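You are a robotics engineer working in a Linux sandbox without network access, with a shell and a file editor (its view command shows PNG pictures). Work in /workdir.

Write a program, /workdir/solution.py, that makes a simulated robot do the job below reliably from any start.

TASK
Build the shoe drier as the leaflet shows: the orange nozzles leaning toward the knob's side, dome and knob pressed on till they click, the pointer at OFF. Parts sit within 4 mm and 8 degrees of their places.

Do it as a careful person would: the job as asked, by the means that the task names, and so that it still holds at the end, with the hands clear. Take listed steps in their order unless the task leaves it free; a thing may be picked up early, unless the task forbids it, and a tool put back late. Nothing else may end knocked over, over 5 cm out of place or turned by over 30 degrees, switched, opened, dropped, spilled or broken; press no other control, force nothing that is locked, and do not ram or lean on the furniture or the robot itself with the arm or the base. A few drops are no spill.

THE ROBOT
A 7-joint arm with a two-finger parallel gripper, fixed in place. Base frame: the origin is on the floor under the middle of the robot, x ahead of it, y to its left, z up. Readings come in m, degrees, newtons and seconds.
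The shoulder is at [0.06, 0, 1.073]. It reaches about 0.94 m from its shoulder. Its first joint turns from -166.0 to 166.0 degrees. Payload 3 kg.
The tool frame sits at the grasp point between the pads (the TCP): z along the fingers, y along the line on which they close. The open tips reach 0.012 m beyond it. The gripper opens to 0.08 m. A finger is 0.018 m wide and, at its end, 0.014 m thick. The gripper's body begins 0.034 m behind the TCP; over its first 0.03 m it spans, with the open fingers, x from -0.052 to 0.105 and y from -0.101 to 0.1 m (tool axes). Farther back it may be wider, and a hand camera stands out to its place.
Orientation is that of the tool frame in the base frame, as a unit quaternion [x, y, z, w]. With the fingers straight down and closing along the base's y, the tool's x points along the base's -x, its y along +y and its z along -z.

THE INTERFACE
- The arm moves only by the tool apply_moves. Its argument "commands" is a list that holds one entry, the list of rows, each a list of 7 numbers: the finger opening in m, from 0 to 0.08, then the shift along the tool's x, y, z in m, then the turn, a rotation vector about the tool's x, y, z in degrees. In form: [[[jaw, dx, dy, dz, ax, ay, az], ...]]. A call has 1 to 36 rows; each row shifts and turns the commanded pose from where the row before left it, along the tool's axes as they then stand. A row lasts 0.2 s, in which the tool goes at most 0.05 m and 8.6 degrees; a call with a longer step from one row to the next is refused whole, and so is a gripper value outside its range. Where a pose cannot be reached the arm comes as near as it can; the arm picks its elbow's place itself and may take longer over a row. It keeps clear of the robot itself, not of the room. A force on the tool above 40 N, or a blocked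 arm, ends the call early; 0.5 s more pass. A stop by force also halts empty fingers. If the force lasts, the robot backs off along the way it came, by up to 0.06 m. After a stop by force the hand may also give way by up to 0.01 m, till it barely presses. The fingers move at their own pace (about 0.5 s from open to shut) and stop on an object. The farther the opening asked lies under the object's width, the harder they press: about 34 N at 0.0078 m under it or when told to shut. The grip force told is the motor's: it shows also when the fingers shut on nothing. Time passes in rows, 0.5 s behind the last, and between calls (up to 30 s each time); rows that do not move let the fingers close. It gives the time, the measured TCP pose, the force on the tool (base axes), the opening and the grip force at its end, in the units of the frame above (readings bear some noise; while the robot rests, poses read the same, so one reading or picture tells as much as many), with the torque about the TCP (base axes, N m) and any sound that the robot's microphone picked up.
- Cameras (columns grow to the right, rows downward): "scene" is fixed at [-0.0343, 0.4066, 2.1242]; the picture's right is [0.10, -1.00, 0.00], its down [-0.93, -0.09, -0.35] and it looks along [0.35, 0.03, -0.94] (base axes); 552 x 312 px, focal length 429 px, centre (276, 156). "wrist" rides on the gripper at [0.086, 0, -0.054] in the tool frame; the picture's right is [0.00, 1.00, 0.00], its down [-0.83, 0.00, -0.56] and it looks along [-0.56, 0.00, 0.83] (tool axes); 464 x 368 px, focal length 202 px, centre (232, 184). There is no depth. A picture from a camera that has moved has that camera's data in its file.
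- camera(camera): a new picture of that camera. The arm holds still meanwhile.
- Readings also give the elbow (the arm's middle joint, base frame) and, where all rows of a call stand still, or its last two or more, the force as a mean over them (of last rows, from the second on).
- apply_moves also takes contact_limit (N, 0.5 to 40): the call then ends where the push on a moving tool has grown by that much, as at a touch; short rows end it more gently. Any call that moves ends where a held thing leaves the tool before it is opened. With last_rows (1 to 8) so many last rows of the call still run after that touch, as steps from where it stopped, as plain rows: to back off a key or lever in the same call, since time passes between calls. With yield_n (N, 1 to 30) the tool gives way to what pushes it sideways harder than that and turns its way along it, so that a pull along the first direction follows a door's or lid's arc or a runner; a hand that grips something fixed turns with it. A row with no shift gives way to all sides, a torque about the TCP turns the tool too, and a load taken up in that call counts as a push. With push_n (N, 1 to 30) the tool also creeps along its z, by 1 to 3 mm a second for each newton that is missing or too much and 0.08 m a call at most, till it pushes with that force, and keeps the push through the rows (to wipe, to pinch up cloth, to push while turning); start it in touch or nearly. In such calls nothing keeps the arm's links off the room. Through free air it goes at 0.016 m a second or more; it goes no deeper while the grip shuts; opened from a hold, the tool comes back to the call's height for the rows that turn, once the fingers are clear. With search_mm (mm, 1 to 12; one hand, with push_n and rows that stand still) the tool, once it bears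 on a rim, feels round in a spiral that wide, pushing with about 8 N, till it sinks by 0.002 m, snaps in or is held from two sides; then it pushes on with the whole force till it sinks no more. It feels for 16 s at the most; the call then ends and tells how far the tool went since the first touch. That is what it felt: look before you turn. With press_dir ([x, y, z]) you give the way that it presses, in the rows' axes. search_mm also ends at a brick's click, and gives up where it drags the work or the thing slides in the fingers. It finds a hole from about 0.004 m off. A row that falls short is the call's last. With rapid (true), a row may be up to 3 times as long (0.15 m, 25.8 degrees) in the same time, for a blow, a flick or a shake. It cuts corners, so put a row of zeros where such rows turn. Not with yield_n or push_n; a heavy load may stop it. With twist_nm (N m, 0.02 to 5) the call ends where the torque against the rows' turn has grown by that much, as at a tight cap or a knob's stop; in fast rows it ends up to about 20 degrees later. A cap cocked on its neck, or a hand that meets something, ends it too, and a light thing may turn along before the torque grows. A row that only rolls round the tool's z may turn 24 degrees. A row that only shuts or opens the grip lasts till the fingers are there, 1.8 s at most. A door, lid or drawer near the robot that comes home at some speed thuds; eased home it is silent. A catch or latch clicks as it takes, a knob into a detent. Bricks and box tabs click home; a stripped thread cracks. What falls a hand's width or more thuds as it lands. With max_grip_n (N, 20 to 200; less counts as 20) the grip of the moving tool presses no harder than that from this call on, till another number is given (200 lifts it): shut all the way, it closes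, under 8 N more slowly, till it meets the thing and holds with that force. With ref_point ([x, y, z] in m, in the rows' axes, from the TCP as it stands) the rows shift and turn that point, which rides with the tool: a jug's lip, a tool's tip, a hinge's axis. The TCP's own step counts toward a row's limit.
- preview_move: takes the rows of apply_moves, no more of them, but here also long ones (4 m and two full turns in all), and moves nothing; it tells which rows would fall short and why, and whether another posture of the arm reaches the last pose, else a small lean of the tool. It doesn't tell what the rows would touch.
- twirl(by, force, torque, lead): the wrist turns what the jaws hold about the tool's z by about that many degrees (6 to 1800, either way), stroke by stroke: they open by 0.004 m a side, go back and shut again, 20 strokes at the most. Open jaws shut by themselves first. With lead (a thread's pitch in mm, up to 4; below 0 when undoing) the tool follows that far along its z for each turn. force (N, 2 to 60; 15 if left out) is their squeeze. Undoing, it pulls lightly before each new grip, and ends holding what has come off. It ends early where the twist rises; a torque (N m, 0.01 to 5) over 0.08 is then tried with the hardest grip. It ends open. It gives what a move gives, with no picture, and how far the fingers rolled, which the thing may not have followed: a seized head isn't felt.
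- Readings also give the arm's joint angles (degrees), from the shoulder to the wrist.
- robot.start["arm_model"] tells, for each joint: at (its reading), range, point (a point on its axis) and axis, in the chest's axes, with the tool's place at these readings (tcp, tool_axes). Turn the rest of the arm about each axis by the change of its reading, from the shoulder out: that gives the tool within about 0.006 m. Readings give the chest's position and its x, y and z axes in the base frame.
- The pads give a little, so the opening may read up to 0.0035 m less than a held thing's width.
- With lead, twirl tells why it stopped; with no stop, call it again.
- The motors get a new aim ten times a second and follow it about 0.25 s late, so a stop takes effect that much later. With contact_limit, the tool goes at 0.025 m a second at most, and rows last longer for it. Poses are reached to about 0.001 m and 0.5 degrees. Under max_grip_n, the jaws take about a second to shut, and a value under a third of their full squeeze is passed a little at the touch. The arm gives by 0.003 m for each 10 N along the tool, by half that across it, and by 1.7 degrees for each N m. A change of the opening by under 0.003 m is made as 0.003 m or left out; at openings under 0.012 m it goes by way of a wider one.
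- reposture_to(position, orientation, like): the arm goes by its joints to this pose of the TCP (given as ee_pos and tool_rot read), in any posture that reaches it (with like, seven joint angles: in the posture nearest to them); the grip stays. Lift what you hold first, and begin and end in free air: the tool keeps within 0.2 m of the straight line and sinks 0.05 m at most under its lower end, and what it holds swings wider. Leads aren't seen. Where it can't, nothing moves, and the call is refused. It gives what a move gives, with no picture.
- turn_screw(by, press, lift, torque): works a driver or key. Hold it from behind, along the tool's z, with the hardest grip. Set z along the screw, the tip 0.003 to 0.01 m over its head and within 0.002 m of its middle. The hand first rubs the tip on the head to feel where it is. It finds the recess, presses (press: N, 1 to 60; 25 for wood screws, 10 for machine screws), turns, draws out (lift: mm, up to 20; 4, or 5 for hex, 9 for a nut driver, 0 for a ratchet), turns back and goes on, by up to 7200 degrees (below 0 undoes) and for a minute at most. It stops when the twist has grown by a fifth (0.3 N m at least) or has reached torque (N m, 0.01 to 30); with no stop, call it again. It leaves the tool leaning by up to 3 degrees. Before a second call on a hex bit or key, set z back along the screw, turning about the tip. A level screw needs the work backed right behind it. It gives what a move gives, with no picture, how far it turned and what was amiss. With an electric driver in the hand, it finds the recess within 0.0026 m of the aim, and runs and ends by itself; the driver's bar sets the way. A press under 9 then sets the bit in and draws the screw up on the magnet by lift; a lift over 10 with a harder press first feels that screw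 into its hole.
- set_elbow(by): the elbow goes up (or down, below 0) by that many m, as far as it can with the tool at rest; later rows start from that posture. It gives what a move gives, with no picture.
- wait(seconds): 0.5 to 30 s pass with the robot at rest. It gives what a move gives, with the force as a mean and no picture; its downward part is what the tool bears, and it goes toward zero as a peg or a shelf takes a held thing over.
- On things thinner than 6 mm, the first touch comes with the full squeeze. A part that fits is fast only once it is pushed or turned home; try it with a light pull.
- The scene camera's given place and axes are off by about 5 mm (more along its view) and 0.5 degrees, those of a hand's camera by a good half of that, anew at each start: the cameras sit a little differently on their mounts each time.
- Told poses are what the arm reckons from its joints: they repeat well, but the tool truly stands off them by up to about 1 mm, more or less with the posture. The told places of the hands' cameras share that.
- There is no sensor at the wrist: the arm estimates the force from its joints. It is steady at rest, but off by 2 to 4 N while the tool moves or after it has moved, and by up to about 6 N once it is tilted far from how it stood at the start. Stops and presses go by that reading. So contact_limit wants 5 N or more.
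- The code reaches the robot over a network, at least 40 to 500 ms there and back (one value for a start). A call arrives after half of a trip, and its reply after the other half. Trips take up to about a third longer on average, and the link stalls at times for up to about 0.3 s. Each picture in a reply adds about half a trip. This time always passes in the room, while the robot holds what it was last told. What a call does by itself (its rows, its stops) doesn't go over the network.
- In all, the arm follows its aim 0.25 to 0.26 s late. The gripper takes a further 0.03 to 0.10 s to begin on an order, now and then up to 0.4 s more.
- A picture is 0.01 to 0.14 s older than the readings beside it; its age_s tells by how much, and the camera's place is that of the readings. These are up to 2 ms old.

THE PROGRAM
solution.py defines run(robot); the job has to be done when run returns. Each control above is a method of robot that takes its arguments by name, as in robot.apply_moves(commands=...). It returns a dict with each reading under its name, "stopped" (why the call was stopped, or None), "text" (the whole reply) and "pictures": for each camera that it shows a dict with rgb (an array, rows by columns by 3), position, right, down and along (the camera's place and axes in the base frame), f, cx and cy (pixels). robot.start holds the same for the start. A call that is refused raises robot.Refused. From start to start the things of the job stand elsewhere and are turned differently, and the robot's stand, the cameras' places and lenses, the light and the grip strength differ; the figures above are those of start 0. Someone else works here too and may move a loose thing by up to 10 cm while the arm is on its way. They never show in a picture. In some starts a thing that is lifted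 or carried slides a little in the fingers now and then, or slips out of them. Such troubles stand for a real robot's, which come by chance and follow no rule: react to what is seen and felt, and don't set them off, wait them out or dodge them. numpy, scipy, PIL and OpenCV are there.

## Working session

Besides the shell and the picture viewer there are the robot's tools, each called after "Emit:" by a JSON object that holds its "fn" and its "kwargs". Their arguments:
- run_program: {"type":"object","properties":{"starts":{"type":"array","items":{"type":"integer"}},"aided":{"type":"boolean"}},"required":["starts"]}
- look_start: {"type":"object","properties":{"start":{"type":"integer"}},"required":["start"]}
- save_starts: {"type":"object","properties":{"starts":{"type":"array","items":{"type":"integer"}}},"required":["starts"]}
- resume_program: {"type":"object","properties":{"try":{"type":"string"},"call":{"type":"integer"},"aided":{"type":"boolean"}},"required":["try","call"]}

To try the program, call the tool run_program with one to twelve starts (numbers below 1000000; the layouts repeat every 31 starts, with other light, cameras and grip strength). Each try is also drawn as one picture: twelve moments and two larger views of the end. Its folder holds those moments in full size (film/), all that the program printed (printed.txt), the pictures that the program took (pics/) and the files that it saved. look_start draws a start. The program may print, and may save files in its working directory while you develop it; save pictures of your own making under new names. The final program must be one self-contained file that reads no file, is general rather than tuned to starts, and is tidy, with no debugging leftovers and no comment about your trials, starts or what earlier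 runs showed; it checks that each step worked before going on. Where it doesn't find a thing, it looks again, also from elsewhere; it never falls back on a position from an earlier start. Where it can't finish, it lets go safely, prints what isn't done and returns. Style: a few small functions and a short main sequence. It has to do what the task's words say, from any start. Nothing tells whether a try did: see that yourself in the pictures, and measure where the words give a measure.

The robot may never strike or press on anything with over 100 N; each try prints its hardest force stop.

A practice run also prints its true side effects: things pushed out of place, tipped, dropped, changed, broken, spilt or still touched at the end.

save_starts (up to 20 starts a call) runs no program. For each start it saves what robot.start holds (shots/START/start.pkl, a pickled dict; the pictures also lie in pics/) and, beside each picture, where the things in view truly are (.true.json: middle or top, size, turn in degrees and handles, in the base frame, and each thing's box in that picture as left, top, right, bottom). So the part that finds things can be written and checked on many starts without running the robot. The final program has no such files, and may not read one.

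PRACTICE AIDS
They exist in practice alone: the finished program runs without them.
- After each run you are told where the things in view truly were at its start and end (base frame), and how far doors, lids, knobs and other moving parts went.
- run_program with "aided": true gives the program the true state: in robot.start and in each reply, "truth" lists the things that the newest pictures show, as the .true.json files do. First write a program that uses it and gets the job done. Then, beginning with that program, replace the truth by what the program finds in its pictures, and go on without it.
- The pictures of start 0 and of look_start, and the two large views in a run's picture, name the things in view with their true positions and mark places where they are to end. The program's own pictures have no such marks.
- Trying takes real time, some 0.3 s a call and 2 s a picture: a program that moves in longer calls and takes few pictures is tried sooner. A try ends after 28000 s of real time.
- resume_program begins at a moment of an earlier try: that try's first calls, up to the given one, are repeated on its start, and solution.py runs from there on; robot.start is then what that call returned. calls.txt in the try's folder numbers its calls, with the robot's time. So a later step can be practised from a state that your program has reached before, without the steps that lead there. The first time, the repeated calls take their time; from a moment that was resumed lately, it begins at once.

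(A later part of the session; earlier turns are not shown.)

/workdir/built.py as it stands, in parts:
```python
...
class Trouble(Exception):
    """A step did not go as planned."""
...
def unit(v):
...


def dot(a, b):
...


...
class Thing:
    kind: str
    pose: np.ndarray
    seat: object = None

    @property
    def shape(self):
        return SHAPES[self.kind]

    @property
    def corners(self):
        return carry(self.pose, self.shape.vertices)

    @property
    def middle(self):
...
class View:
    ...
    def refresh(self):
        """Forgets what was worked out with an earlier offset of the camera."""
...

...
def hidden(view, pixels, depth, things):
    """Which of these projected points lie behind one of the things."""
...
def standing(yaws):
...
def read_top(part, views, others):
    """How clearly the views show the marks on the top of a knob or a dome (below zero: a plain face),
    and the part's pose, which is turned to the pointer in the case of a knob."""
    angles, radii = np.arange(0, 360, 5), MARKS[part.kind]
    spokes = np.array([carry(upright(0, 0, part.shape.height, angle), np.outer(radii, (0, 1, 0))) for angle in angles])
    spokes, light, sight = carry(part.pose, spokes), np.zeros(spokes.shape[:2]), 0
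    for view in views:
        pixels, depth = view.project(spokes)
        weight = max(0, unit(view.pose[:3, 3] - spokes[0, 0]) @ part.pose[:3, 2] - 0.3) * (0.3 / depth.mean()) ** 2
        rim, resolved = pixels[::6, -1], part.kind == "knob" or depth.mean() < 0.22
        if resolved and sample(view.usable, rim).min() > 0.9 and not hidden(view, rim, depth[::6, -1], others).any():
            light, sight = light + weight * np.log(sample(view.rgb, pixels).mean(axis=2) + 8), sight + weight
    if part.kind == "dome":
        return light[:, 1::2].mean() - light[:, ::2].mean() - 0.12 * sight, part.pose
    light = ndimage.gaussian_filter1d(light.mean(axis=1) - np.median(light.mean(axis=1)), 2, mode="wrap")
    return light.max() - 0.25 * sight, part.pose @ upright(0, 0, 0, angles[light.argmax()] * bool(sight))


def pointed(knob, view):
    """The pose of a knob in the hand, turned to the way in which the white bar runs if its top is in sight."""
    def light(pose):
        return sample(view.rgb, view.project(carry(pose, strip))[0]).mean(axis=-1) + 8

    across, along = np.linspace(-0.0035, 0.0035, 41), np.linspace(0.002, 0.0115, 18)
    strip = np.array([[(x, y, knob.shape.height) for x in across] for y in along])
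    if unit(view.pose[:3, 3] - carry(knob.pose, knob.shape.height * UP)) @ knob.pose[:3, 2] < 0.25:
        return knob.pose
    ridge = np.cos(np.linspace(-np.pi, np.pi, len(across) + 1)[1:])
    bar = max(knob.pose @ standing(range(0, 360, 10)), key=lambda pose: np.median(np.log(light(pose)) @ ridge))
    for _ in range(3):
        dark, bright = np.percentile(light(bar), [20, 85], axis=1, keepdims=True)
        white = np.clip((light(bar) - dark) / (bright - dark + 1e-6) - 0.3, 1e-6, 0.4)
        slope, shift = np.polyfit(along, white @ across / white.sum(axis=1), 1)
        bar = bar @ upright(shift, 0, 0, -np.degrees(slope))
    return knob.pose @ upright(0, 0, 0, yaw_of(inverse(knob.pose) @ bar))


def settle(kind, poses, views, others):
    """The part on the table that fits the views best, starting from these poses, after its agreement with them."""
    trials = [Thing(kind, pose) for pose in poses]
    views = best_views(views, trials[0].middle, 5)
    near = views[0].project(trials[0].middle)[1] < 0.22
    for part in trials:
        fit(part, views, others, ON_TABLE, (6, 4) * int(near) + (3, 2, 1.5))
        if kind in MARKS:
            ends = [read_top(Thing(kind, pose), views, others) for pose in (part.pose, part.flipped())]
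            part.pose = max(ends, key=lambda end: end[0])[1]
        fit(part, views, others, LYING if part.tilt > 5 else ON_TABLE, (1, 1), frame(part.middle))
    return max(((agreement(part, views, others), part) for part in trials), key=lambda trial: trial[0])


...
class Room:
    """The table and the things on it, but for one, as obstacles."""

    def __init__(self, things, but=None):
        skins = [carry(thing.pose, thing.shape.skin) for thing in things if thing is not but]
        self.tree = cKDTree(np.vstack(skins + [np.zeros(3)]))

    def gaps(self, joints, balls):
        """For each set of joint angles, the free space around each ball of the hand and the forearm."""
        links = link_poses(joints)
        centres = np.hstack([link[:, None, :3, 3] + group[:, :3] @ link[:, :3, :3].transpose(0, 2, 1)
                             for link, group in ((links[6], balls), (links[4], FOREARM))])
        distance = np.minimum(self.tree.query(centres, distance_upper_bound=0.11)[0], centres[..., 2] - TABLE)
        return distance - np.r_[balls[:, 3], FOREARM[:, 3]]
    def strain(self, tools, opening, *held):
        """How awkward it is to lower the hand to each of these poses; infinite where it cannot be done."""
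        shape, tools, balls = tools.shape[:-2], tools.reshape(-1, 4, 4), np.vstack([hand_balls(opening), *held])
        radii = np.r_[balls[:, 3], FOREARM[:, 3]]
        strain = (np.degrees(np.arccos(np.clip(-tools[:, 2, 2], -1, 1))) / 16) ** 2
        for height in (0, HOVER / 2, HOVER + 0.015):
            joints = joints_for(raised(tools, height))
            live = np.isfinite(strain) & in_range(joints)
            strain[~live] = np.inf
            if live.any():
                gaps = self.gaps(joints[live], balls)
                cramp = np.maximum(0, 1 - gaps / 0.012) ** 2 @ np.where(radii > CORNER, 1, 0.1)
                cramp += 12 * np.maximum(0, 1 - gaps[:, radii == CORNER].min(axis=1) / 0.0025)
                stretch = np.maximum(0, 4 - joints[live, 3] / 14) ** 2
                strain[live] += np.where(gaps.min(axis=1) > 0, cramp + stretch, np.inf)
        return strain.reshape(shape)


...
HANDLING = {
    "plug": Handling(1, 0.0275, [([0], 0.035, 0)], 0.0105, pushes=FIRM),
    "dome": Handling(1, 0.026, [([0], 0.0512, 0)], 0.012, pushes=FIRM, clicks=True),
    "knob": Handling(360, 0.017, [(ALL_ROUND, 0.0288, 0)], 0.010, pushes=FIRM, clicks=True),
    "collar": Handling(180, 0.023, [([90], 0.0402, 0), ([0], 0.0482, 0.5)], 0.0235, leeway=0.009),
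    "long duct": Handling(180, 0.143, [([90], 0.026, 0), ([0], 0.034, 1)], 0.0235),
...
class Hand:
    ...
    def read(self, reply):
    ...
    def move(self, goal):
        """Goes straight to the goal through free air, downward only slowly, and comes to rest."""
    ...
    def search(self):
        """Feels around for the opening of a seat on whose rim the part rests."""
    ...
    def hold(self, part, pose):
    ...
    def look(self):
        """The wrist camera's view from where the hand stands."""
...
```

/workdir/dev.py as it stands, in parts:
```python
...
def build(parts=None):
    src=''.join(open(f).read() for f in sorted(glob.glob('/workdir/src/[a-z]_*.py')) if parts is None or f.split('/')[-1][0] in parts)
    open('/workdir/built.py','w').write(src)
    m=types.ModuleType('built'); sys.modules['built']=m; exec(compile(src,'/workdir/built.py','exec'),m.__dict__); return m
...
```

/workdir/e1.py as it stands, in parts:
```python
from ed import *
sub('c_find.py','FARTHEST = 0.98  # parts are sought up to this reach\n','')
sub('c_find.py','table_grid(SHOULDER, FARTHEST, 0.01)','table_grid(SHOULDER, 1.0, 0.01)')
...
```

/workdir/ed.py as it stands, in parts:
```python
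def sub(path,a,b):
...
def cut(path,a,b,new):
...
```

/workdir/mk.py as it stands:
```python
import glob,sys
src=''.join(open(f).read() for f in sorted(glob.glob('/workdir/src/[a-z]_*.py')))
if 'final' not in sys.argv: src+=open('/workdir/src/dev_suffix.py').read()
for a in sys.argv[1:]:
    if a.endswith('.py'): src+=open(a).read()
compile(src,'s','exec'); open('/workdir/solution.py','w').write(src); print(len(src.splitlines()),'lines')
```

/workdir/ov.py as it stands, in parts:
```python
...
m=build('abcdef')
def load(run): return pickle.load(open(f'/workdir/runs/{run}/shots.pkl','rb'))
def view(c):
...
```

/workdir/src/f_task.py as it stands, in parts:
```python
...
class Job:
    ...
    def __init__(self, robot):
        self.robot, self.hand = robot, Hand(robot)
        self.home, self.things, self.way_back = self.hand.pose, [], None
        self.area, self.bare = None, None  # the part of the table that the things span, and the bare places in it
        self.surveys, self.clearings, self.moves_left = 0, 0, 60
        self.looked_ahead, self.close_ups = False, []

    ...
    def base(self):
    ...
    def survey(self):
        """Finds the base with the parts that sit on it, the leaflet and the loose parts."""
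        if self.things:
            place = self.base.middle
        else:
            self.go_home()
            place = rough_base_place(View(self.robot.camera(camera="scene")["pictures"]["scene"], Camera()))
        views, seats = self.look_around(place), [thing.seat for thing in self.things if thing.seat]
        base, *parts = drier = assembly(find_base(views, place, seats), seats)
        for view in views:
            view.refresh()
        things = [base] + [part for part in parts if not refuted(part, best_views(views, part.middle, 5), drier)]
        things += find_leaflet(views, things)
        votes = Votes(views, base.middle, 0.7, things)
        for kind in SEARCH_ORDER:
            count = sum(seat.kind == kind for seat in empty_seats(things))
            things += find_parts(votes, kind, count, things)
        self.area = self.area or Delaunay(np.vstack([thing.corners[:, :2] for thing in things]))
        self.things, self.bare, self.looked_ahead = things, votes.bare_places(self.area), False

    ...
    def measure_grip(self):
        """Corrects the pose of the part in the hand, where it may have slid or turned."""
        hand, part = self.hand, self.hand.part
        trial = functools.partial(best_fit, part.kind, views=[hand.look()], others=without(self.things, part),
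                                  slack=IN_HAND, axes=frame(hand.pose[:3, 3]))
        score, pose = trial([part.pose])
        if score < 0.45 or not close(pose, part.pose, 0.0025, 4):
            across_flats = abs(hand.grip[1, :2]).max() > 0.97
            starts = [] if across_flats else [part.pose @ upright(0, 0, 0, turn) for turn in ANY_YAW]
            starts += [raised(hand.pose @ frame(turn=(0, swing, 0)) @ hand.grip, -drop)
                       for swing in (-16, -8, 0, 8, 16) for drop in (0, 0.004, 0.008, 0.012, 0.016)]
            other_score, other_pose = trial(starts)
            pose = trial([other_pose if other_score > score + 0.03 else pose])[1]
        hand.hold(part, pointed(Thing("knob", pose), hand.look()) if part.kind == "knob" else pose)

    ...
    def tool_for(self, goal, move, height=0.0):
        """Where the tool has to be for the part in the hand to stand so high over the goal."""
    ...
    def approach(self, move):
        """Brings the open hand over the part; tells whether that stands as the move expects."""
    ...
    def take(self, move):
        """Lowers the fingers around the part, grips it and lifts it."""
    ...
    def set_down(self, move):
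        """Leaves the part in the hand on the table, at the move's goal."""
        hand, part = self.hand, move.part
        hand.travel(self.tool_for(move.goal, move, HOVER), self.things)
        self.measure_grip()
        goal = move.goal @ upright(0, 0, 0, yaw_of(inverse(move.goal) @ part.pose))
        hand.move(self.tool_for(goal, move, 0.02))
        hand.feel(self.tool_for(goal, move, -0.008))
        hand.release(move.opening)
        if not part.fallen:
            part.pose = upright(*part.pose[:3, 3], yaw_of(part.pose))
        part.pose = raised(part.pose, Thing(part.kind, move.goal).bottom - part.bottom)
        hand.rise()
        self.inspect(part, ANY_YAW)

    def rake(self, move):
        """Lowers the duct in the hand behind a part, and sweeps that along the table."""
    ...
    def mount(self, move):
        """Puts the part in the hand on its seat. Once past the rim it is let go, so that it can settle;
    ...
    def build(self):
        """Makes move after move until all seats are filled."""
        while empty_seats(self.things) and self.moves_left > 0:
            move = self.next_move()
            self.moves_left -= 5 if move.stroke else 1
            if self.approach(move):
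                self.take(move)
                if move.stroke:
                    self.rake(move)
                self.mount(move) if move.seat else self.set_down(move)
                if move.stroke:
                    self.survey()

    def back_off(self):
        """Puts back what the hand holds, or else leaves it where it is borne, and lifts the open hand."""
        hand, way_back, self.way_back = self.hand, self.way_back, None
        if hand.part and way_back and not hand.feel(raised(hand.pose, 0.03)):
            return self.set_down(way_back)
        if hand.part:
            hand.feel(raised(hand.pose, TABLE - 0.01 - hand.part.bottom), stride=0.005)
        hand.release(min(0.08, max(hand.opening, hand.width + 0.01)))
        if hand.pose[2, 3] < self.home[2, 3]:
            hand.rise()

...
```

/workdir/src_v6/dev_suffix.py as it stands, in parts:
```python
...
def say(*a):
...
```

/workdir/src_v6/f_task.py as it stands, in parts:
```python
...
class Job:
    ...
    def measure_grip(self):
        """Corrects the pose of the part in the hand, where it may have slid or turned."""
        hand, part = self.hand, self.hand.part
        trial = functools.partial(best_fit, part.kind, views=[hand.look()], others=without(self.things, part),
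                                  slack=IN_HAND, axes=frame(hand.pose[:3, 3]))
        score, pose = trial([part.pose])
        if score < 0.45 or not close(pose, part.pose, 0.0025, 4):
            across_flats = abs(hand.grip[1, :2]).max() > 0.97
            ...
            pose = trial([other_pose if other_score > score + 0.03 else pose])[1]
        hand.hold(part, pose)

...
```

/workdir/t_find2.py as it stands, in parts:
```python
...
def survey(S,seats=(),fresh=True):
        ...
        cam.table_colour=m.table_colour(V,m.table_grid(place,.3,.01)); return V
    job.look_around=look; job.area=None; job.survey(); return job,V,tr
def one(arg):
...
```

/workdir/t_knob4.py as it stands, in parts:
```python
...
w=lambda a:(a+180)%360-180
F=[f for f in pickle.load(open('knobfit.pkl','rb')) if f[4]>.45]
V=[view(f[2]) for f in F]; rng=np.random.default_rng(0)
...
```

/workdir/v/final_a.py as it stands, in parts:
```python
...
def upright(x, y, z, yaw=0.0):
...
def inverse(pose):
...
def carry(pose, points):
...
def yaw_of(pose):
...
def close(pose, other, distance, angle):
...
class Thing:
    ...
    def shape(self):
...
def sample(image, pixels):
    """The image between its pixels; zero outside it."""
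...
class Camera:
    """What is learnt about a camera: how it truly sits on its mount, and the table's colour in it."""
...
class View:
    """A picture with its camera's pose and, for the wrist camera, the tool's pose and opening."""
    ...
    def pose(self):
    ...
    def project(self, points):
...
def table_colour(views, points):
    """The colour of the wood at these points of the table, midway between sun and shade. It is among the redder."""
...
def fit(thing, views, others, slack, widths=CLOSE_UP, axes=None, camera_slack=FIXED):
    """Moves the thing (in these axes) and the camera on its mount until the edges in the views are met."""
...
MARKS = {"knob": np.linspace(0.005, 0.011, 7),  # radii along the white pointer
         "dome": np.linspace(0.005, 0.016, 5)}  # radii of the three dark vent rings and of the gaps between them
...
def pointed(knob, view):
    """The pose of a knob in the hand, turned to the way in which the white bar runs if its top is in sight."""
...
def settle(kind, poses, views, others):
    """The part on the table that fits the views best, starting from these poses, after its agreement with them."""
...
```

View /workdir/v/a.png

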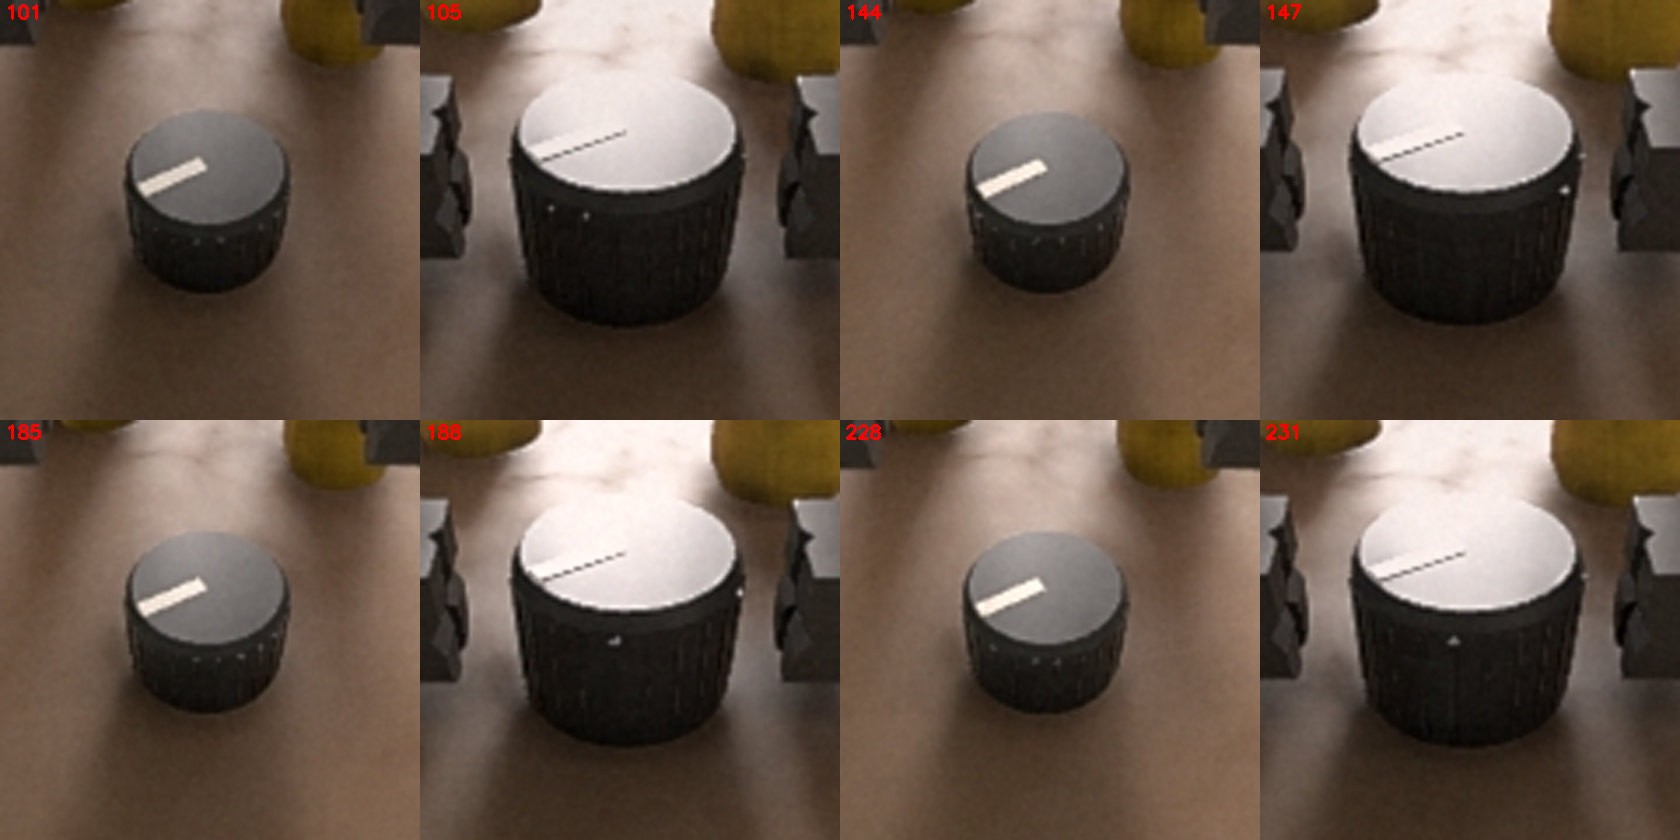

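```bash
cd /workdir && export OMP_NUM_THREADS=1 OPENBLAS_NUM_THREADS=1 && rm -rf src_v7 && cp -r src src_v7 && cat > t_glare.py <<'E'
from ov import *
from scipy import ndimage
import json
K=pickle.load(open('knob.pkl','rb'))
w=lambda a:(a+180)%360-180
def from_pic(f,opening=.0448):
    c=json.load(open(f+'.json')); c['rgb']=cv2.imread(f+'.png')[...,::-1]
    cam=m.Camera(); cam.table_colour=np.array([4.55,.27,-.2]); v=m.View(c,cam)
    ref=view(K[0][2]); v.tool=v.mount@m.inverse(ref.mount)@ref.tool; v.opening=opening; return v
def stats(v,pose,yaw):
    k=m.Thing('knob',pose); angles=np.arange(0,360,5)
    sp=m.carry(pose,np.array([m.carry(m.upright(0,0,k.shape.height,a),np.outer(m.MARKS['knob'],(0,1,0))) for a in angles]))
    raw=m.sample(v.rgb,v.project(sp)[0]).mean(axis=2); L=np.log(raw+8).mean(axis=1)
    a=ndimage.gaussian_filter1d(L-np.median(L),2,mode='wrap'); b=ndimage.gaussian_filter1d(L-ndimage.median_filter(L,21,mode='wrap'),2,mode='wrap')
    return np.median(raw),np.log(np.median(raw)+8)-v.camera.table_colour[0],a.max(),w(m.yaw_of(pose)+angles[a.argmax()]-yaw),b.max(),w(m.yaw_of(pose)+angles[b.argmax()]-yaw)
if __name__=='__main__':
    R=[]
    for run,i,c,t in K:
        if c['name']!='inspect knob' or t['tilt']>5: continue
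        v=view(c); k=m.Thing('knob',m.upright(*t['centre'][:2],.74,t['yaw']))
        if np.linalg.norm(v.tool[:2,3]-k.pose[:2,3])>.02 or t['centre'][2]>.76: continue
        m.fit(k,[v],[],m.ON_TABLE,(6,4,3,2,1.5)); R.append(stats(v,k.pose,t['yaw']))
    R=np.array(R); np.set_printoptions(precision=2,suppress=True); print(len(R)); print(np.percentile(R,[0,5,50,95,100],axis=0)); print(R[np.argsort(-R[:,0])[:5]])
    for n in (101,105,147,188):
        v=from_pic(f'runs/041_start132/pics/{n}_wrist'); k=m.Thing('knob',m.upright(.435,.249,.74,-37)); m.fit(k,[v],[],m.ON_TABLE,(6,4,3,2,1.5))
        sc,p=m.settle('knob',[m.upright(.435,.249,.74,-37)],[v],[])
        print(n,np.array(stats(v,k.pose,-37)),'fit yaw %.1f'%m.yaw_of(k.pose),'settle a%.2f tilt %.0f yaw %.1f'%(sc,p.tilt,m.yaw_of(p.pose)),'pointed %.1f'%m.yaw_of(m.pointed(k,v)))
E
python t_glare.py
```

```text
103
[[ 18.56  -1.22   0.36 -14.6    0.03  -5.4 ]
 [ 30.79  -0.89   0.6   -1.88   0.6   -1.81]
 [ 46.02  -0.55   0.9    0.08   0.87   0.1 ]
 [ 84.46  -0.09   1.06   2.12   1.     2.72]
 [100.69   0.08   1.22   5.6    1.05 125.4 ]]
[[100.69  -0.     0.63   0.13   0.59   0.13]
 [ 92.61  -0.28   0.73  -0.03   0.67  -0.03]
 [ 92.29   0.08   0.79   0.36   0.7    0.36]
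 [ 88.89  -0.1    0.66   1.09   0.69   1.09]
 [ 87.2    0.03   0.81   0.69   0.72   0.69]]
101 [107.45   0.2    0.43  -3.01   0.42  -3.01] fit yaw -40.0 settle a0.64 tilt 0 yaw -40.0 pointed -36.3
105 [216.06   0.86   0.08 -93.46   0.01 -13.46] fit yaw -30.5 settle a0.43 tilt 180 yaw -31.2 pointed -26.2
147 [ 220.24    0.88    0.1  -103.73    0.02  -13.73] fit yaw -30.7 settle a0.52 tilt 180 yaw -22.6 pointed -32.3
188 [233.27   0.94   0.06 -93.55   0.01  51.45] fit yaw -30.5 settle a0.40 tilt 180 yaw -29.4 pointed -24.5
```

```bash
cd /workdir && export OMP_NUM_THREADS=1 OPENBLAS_NUM_THREADS=1 && python - <<'E'
from ed import sub,cut
sub('a_shapes.py','''    seat: object = None

''','''    seat: object = None
    mishaps: list = ()  # kept with the base: the tool's poses in which a step has failed

''')
sub('d_plan.py','''    """The table and the things on it, but for one, as obstacles."""''','''    """The table and the things on it, but for one, as obstacles; and the poses in which steps have failed."""''')
sub('d_plan.py','''        self.tree = cKDTree(np.vstack(skins + [np.zeros(3)]))
''','''        self.tree = cKDTree(np.vstack(skins + [np.zeros(3)]))
        self.mishaps = [pose for thing in things for pose in thing.mishaps]

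    def failures(self, tools):
        """How often a step has failed with the tool in about each of these poses."""
        return sum((np.linalg.norm(tools[:, :3, 3] - pose[:3, 3], axis=1) < 0.08)
                   & (dot(tools[:, :3, :3], pose[:3, :3]).sum(axis=1) > 2.5) for pose in self.mishaps)
''')
sub('d_plan.py','''-1, 1))) / 16) ** 2
''','''-1, 1))) / 16) ** 2
        strain += 6 * np.maximum(self.failures(tools) - 1, 0)
''')
sub('c_find.py','''    and the part's pose, which is turned to the pointer in the case of a knob."""''','''    and the part's pose, which is turned to the pointer in the case of a knob. Views in which the knob
    glares or the dome's rings blur do not count."""''')
sub('c_find.py','''        rim, resolved = pixels[::6, -1], part.kind == "knob" or depth.mean() < 0.22
        if resolved and sample(view.usable, rim).min() > 0.9 and not hidden(view, rim, depth[::6, -1], others).any():
            light, sight = light + weight * np.log(sample(view.rgb, pixels).mean(axis=2) + 8), sight + weight
''','''        rim, seen = pixels[::6, -1], np.log(sample(view.rgb, pixels).mean(axis=2) + 8)
        legible = np.median(seen) < view.camera.table_colour[0] + 0.5 if part.kind == "knob" else depth.mean() < 0.22
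        if legible and sample(view.usable, rim).min() > 0.9 and not hidden(view, rim, depth[::6, -1], others).any():
            light, sight = light + weight * seen, sight + weight
''')
cut('c_find.py','def pointed(knob, view):','def settle(kind','''def pointed(knob, view):
    """The pose of a knob in the hand, turned to the way in which the white bar on its top runs."""
    def light(pose):
        return sample(view.rgb, view.project(carry(pose, strip))[0]).mean(axis=-1) + 8

    def contrast(pose):
        return np.median(np.log(light(pose)) @ ridge) / len(ridge)

    across, along = np.linspace(-0.0035, 0.0035, 41), np.linspace(0.002, 0.0115, 18)
    strip = np.array([[(x, y, knob.shape.height) for x in across] for y in along])
    ridge = np.cos(np.linspace(-np.pi, np.pi, len(across) + 1)[1:])
    bar = max(knob.pose @ standing(range(0, 360, 10)), key=contrast)
    for _ in range(3):
        dark, bright = np.percentile(light(bar), [20, 85], axis=1, keepdims=True)
        white = np.clip((light(bar) - dark) / (bright - dark + 1e-6) - 0.3, 1e-6, 0.4)
        slope, shift = np.polyfit(along, white @ across / white.sum(axis=1), 1)
        bar = bar @ upright(shift, 0, 0, -np.degrees(slope))
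    if contrast(bar) < 0.08 or unit(view.pose[:3, 3] - carry(bar, strip[0, 0])) @ bar[:3, 2] < 0.2:
        raise Trouble("the knob's pointer cannot be read")
    return knob.pose @ upright(0, 0, 0, yaw_of(inverse(knob.pose) @ bar))


''')
sub('f_task.py','''hand.hold(part, pointed(Thing("knob", pose), hand.look()) if part.kind == "knob" else pose)''','hand.hold(part, pose)')
sub('f_task.py','''            self.measure_grip()
            tool = self.tool_for(goal, move, HANDLING''','''            self.measure_grip()
            if move.part.kind == "knob":
                self.hand.hold(move.part, pointed(move.part, self.hand.look()))
            tool = self.tool_for(goal, move, HANDLING''')
sub('f_task.py','''self.looked_ahead, self.close_ups = False, []''','''self.looked_ahead, self.close_ups, self.mishaps = False, [], []''')
sub('f_task.py','''        for view in views:
            view.refresh()
''','''        base.mishaps = self.mishaps
        for view in views:
            view.refresh()
''')
sub('f_task.py','''            if self.approach(move):
                self.take(move)
                if move.stroke:
                    self.rake(move)
                self.mount(move) if move.seat else self.set_down(move)
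                if move.stroke:
                    self.survey()
''','''            if not self.approach(move):
                self.mishaps.append(self.hand.pose)
                continue
            self.take(move)
            if move.stroke:
                self.rake(move)
            self.mount(move) if move.seat else self.set_down(move)
            if move.stroke:
                self.survey()
''')
sub('f_task.py','''        hand, way_back, self.way_back = self.hand, self.way_back, None
''','''        hand, way_back, self.way_back = self.hand, self.way_back, None
        self.mishaps.append(hand.pose)
''')
E
sed -i 's/job.look_around=look; job.area=None;/job.look_around=look; job.area=None; job.mishaps=[];/' t_find2.py
awk 'length>120{print FILENAME": "FNR": "length}' src/[a-f]_*.py
cat > t_knob5.py <<'E'
from t_glare import *
import re
src=open('built.py').read()
F=[f for f in pickle.load(open('knobfit.pkl','rb')) if f[4]>.45]; rng=np.random.default_rng(0)
E=[];bad=[]
for f in F:
    try: E.append(w(m.yaw_of(m.pointed(m.Thing('knob',f[5]@m.upright(0,0,0,rng.uniform(0,360))),view(f[2])))-f[3]['yaw']))
    except m.Trouble: bad.append(f[:2])
print(len(E),np.std(E),np.abs(E).max(),bad)
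for thr in (.1,.12,.14,.16):
    g={**m.__dict__}; exec(re.search(r'def pointed.*?\n\n\n',src,re.S)[0].replace('< 0.08',f'< {thr}'),g); n=0
    for f in F:
        try: g['pointed'](m.Thing('knob',f[5]),view(f[2]))
        except m.Trouble: n+=1
    print(thr,n)
for n in (101,105,147,188,231):
    v=from_pic(f'runs/041_start132/pics/{n}_wrist'); sc,p=m.settle('knob',[m.upright(.435,.249,.74,-37)],[v],[])
    try: r=m.yaw_of(m.pointed(p,v))
    except m.Trouble as e: r=e
    print(n,'a%.2f tilt %.0f yaw %.1f'%(sc,p.tilt,m.yaw_of(p.pose)),r)
E
python t_knob5.py
```

```text
138 0.8414447199080315 4.284181864486726 []
0.1 0
0.12 0
0.14 3
0.16 4
101 a0.64 tilt 0 yaw -40.0 -36.27085648092905
105 a0.47 tilt 0 yaw -29.2 the knob's pointer cannot be read
147 a0.47 tilt 0 yaw -29.4 the knob's pointer cannot be read
188 a0.49 tilt 0 yaw -28.9 the knob's pointer cannot be read
231 a0.46 tilt 0 yaw -29.2 the knob's pointer cannot be read
```

```bash
cd /workdir && python - <<'E'
from ed import sub
sub('f_task.py','''        """Puts back what the hand holds, or else leaves it where it is borne, and lifts the open hand."""''','''        """Notes where the step failed. Puts back what the hand holds, or else leaves it where it is borne,
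        and lifts the open hand."""''')
E
cat > x_mis.py <<'E'

FIRST = {}
def _jinx(name, kinds):
    f = getattr(Job, name)
    def g(self, move, *a):
        key = (name, move.part.kind)
        if move.part.kind in kinds and JINX:
            if close(FIRST.setdefault(key, self.hand.pose), self.hand.pose, 0.03, 25):
                say('  !! JINX', key); raise Trouble('jinx ' + str(key))
        return f(self, move, *a)
    setattr(Job, name, g)
_jinx('take', ['dome', 'shoe nozzle']); _jinx('line_up', ['knob'])
_run2 = run
def run(robot):
    global JINX
    JINX = any(abs(t['centre'][0] - .477) > .003 for t in robot.start['truth'] if t['name'] == 'drier base')
    FIRST.clear(); _run2(robot)
E
python mk.py x_mis.py
```

```text
1804 lines
```

Emit:
{"fn": "run_program", "kwargs": {"starts": [132,141], "aided": true}}

```text
start 132: the program ran to its end; ended at 1284 s after 581 calls; force stops 1, the hardest at 42 N; side effects: none; picture: runs/042_start132/film.png
truly, at the start (base frame, m): drier base middle [0.477, 0.448, 0.779], turned -34.0 degrees; cedar plug middle [0.35, 0.293, 0.755], turned -168.0 degrees; drip collar middle [0.212, 0.512, 0.751], turned -44.0 degrees; long air duct middle [0.367, 0.806, 0.82], turned 101.0 degrees; shoe nozzle middle [0.571, 0.231, 0.771], turned -63.0 degrees; short air duct middle [0.721, 0.384, 0.79], turned -71.0 degrees; glove nozzle middle [0.432, 0.176, 0.775], turned 119.0 degrees; drip collar middle [0.182, 0.718, 0.751], turned -71.0 degrees; long air duct middle [0.368, 0.621, 0.82], turned 137.0 degrees; shoe nozzle middle [0.68, 0.193, 0.771], turned -41.0 degrees; short air duct middle [0.719, 0.3, 0.79], turned -48.0 degrees; glove nozzle middle [0.497, 0.182, 0.775], turned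 141.0 degrees; vent dome middle [0.096, 0.556, 0.758], turned -38.0 degrees; timer knob middle [0.435, 0.249, 0.75], turned -37.0 degrees; shoe drier leaflet middle [0.722, 0.618, 0.873], turned -36.0 degrees
truly, at the end (base frame, m): drier base middle [0.477, 0.447, 0.779], turned -34.0 degrees; drip collar middle [0.447, 0.509, 0.806], turned -33.0 degrees; long air duct middle [0.446, 0.509, 0.875], turned -33.0 degrees; shoe nozzle middle [0.54, 0.432, 0.964], turned -32.0 degrees; short air duct middle [0.546, 0.335, 0.845], turned -34.0 degrees; glove nozzle middle [0.546, 0.335, 0.912], turned -33.0 degrees; drip collar middle [0.546, 0.443, 0.806], turned 145.0 degrees; long air duct middle [0.546, 0.442, 0.875], turned -33.0 degrees; shoe nozzle middle [0.439, 0.5, 0.964], turned -35.0 degrees; short air duct middle [0.347, 0.468, 0.845], turned 147.0 degrees; glove nozzle middle [0.347, 0.468, 0.912], turned -34.0 degrees; vent dome middle [0.411, 0.429, 0.814], turned 76.0 degrees; timer knob middle [0.486, 0.379, 0.807], turned -34.0 degrees; shoe drier leaflet middle [0.722, 0.618, 0.873], turned -36.0 degrees
Trouble: the knob's pointer cannot be read
Trouble: the knob's pointer cannot be read
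Trouble: the knob is not where it was
Trouble: the knob is not where it was
Trouble: the short duct slipped out of the fingers
The shoe drier is built.

start 141: the program ran to its end; ended at 1164 s after 589 calls; force stops 0; side effects: none; picture: runs/042_start141/film.png
truly, at the start (base frame, m): drier base middle [0.387, 0.516, 0.779], turned -48.0 degrees; cedar plug middle [0.23, 0.452, 0.755], turned 33.0 degrees; drip collar middle [0.216, 0.675, 0.751], turned -40.0 degrees; long air duct middle [0.227, 0.806, 0.82], turned -68.0 degrees; shoe nozzle middle [0.604, 0.266, 0.771], turned -143.0 degrees; short air duct middle [0.602, 0.425, 0.79], turned -43.0 degrees; glove nozzle middle [0.387, 0.157, 0.775], turned 45.0 degrees; drip collar middle [0.094, 0.773, 0.751], turned -7.0 degrees; long air duct middle [0.044, 0.619, 0.82], turned 76.0 degrees; shoe nozzle middle [0.684, 0.221, 0.771], turned 4.0 degrees; short air duct middle [0.54, 0.31, 0.79], turned -83.0 degrees; glove nozzle middle [0.546, 0.103, 0.775], turned -149.0 degrees; vent dome middle [0.099, 0.527, 0.758], turned 28.0 degrees; timer knob middle [0.305, 0.254, 0.75], turned 74.0 degrees
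truly, at the end (base frame, m): drier base middle [0.386, 0.515, 0.779], turned -48.0 degrees; drip collar middle [0.452, 0.494, 0.806], turned -48.0 degrees; long air duct middle [0.452, 0.494, 0.875], turned 132.0 degrees; shoe nozzle middle [0.444, 0.486, 0.964], turned -47.0 degrees; short air duct middle [0.265, 0.567, 0.845], turned 131.0 degrees; glove nozzle middle [0.265, 0.567, 0.912], turned 131.0 degrees; drip collar middle [0.371, 0.582, 0.806], turned -48.0 degrees; long air duct middle [0.371, 0.582, 0.875], turned -48.0 degrees; shoe nozzle middle [0.362, 0.574, 0.964], turned -48.0 degrees; short air duct middle [0.426, 0.389, 0.845], turned -48.0 degrees; glove nozzle middle [0.426, 0.389, 0.912], turned 131.0 degrees; vent dome middle [0.318, 0.513, 0.814], turned -94.0 degrees; timer knob middle [0.378, 0.447, 0.807], turned -47.0 degrees
Trouble: jinx ('take', 'dome')
Trouble: jinx ('take', 'dome')
Trouble: jinx ('line_up', 'knob')
Trouble: jinx ('line_up', 'knob')
Trouble: jinx ('take', 'shoe nozzle')
Trouble: jinx ('take', 'shoe nozzle')
The shoe drier is built.
```

```bash
cd /workdir && export OMP_NUM_THREADS=1 OPENBLAS_NUM_THREADS=1 && python lg.py 042_start132 | cut -c1-250; grep -n -E "knob|shot" runs/042_start132/log.txt | grep -v survey | grep -B1 -E "settle knob|grip|!!" | cut -c1-110 | head -60; grep -n "passed its limit" -B8 runs/042_start132/log.txt | cut -c1-150
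```

```text
== 042_start132 aside: knob,knob,knob,long duct,short duct
  [145] !! line_up the knob's pointer cannot be read
  [218] !! line_up the knob's pointer cannot be read
  [234] !! inspect the knob is not where it was
  [277] TRUTH timer knob [0.514, 0.247, 0.75] -40.0 tilt 0 d0.072
  [279] !! inspect the knob is not where it was
  [657] shoe nozzle #391 app t863.4 [581.6, 237.0, 782.3] F[0.3, -0.9, 0.0] w0.0344   stopped in row 2: the force on the tool passed its limit at 42 N (the readings are from after the stop); the commanded pose is now the measured one
  [703] !! mount the short duct slipped out of the fingers
  [713] TRUTH short air duct [0.796, 0.321, 0.752] 78.0 tilt 90 d0.088
  [755] short duct = approach True strain 20.7 lean -25 w 0.0180 FALLEN
  [771] TRUTH short air duct [0.099, 0.628, 0.836] -3.0 tilt 180 d0.670 held
  [779] TRUTH short air duct [0.096, 0.628, 0.79] -4.0 tilt 180 d0.046 held
  [805] TRUTH short air duct [0.348, 0.469, 0.9] 146.0 tilt 180 d0.302 held
  [812] TRUTH short air duct [0.347, 0.468, 0.874] 146.0 tilt 180 d0.026 held
  [822] TRUTH short air duct [0.347, 0.469, 0.845] 147.0 tilt 180 d0.029 held
  [1002] end 1283.5 real 1200 cpu 157 1, the hardest at 42 N
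  low: 233:settle knob 0.28, 278:settle knob 0.01
125:   #78 shot 19
126:     settle knob a0.72 d[0.2, -0.1, 0.1] r[0.0, -0.0, -0.3]
--
132:   #81 shot 20
133:     settle knob a0.57 d[-0.1, 0.6, 0.3] r[0.0, 0.0, -1.1]
--
143: > line_up knob
146:  !! line_up the knob's pointer cannot be read
147:  !! mount the knob's pointer cannot be read
--
160:   #97 shot 23
161:     settle knob a0.73 d[0.2, -0.4, 0.1] r[0.0, -0.0, 0.3]
--
198:   #128 shot 33
199:     settle knob a0.73 d[0.4, 0.2, 0.1] r[0.0, -0.0, -1.6]
--
205:   #131 shot 34
206:     settle knob a0.57 d[-0.3, 0.3, 0.2] r[0.0, -0.0, -1.1]
--
216: > line_up knob
219:  !! line_up the knob's pointer cannot be read
220:  !! mount the knob's pointer cannot be read
--
233:   #147 shot 37
234:     settle knob a0.28 d[2.4, -0.3, 0.0] r[0.0, 0.0, -10.0]
235:  !! inspect the knob is not where it was
236:  !! set_down the knob is not where it was
237:  !! back_off the knob is not where it was
--
278:  TRUTH timer knob [0.514, 0.247, 0.75] -40.0 tilt 0 d0.072 
279:     settle knob a0.01 d[-0.1, 0.0, 20.1] r[134.2, -120.0, -0.0]
280:  !! inspect the knob is not where it was
281:  !! approach the knob is not where it was
--
324:   #216 shot 57
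325:     settle knob a0.68 d[0.2, 0.4, -0.0] r[0.0, 0.0, -0.9]
--
331:   #219 shot 58
332:     settle knob a0.61 d[-0.2, -0.2, -0.2] r[0.0, 0.0, -0.2]
--
348:   #232 shot 60
349:     settle knob a0.72 d[0.3, 0.1, -0.0] r[0.0, -0.0, 0.1]
--
356:   #236 shot 61
357:     settle knob a0.71 d[-0.4, 0.5, -0.0] r[-0.0, 0.0, -0.8]
--
363:   #239 shot 62
364:     settle knob a0.72 d[-0.4, -0.0, 0.3] r[-0.0, 0.0, 0.5]
650-  = approach True strain 1.9 lean 9 w 0.0344
651-> take shoe nozzle
652-   #387 app t855.6 [581.6, 236.2, 816.7] F[-0.9, -1.6, -0.4] w0.0505      
653-   #388 app t858.0 [582.7, 236.9, 782.8] F[-0.7, 0.7, -1.5] w0.0505 {'contact_limit': 8}     
654- > inspect shoe nozzle
655-   #389 shot 97
656-     settle shoe nozzle a0.65 d[0.2, 0.2, 0.5] r[0.0, 0.0, 0.1]
657-   #390 app t860.2 [581.3, 236.1, 782.1] F[0.5, 0.0, 0.0] w0.0505      
658:   #391 app t863.4 [581.6, 237.0, 782.3] F[0.3, -0.9, 0.0] w0.0344   stopped in row 2: the force on the tool passed its limit at 42 N (the reading
```

```bash
cd /workdir && for f in runs/0[2-4]*/log.txt; do awk -v f=$f '/^ *> /{last=$0} /passed its limit/{match($0,/limit at [0-9]+/); print substr(f,6,13), last, substr($0,RSTART,RLENGTH), $1, $10, $11}' $f; done | cut -c1-140; grep -c "> take" runs/0[2-4]*/log.txt | awk -F: '{s+=$2} END{print s" takes"}'
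```

```text
020_start16/l > take knob limit at 64 #143 w0.0445 {'contact_limit':
022_start25/l  > inspect short duct limit at 40 #279 w0.018 stopped
022_start30/l   > wriggle  limit at 43 #52 w0.0348 {'contact_limit':
023_start5/lo > take shoe nozzle limit at 40 #250 w0.0503 {'contact_limit':
023_start5/lo > take knob limit at 48 #445 w0.0443 {'contact_limit':
023_start5/lo > take knob limit at 50 #498 w0.0445 {'contact_limit':
023_start5/lo > approach knob limit at 40 #552 w0.0447 stopped
025_start94/l > set_down glove nozzle limit at 42 #415 w0.0211 stopped
025_start94/l > set_down glove nozzle limit at 43 #468 w0.0207 stopped
025_start94/l > set_down glove nozzle limit at 50 #551 w0.0215 stopped
032_start116/  limit at 47 #4 w0.0 stopped
040_start127/  > inspect short duct limit at 40 #193 w0.024 stopped
042_start132/  > inspect shoe nozzle limit at 42 #391 w0.0344 stopped
1214 takes
```

```bash
cd /workdir && python mk.py final && md5sum solution.py && cp solution.py v/final_b.py && rm -rf src_v8 && cp -r src src_v8 && grep -c -i -E "truth|open\(|pickle|jinx" solution.py; awk 'length>120' solution.py | wc -l
```

```text
1695 lines
5505c55360229747b274754c7f3f7386  solution.py
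0
0
```

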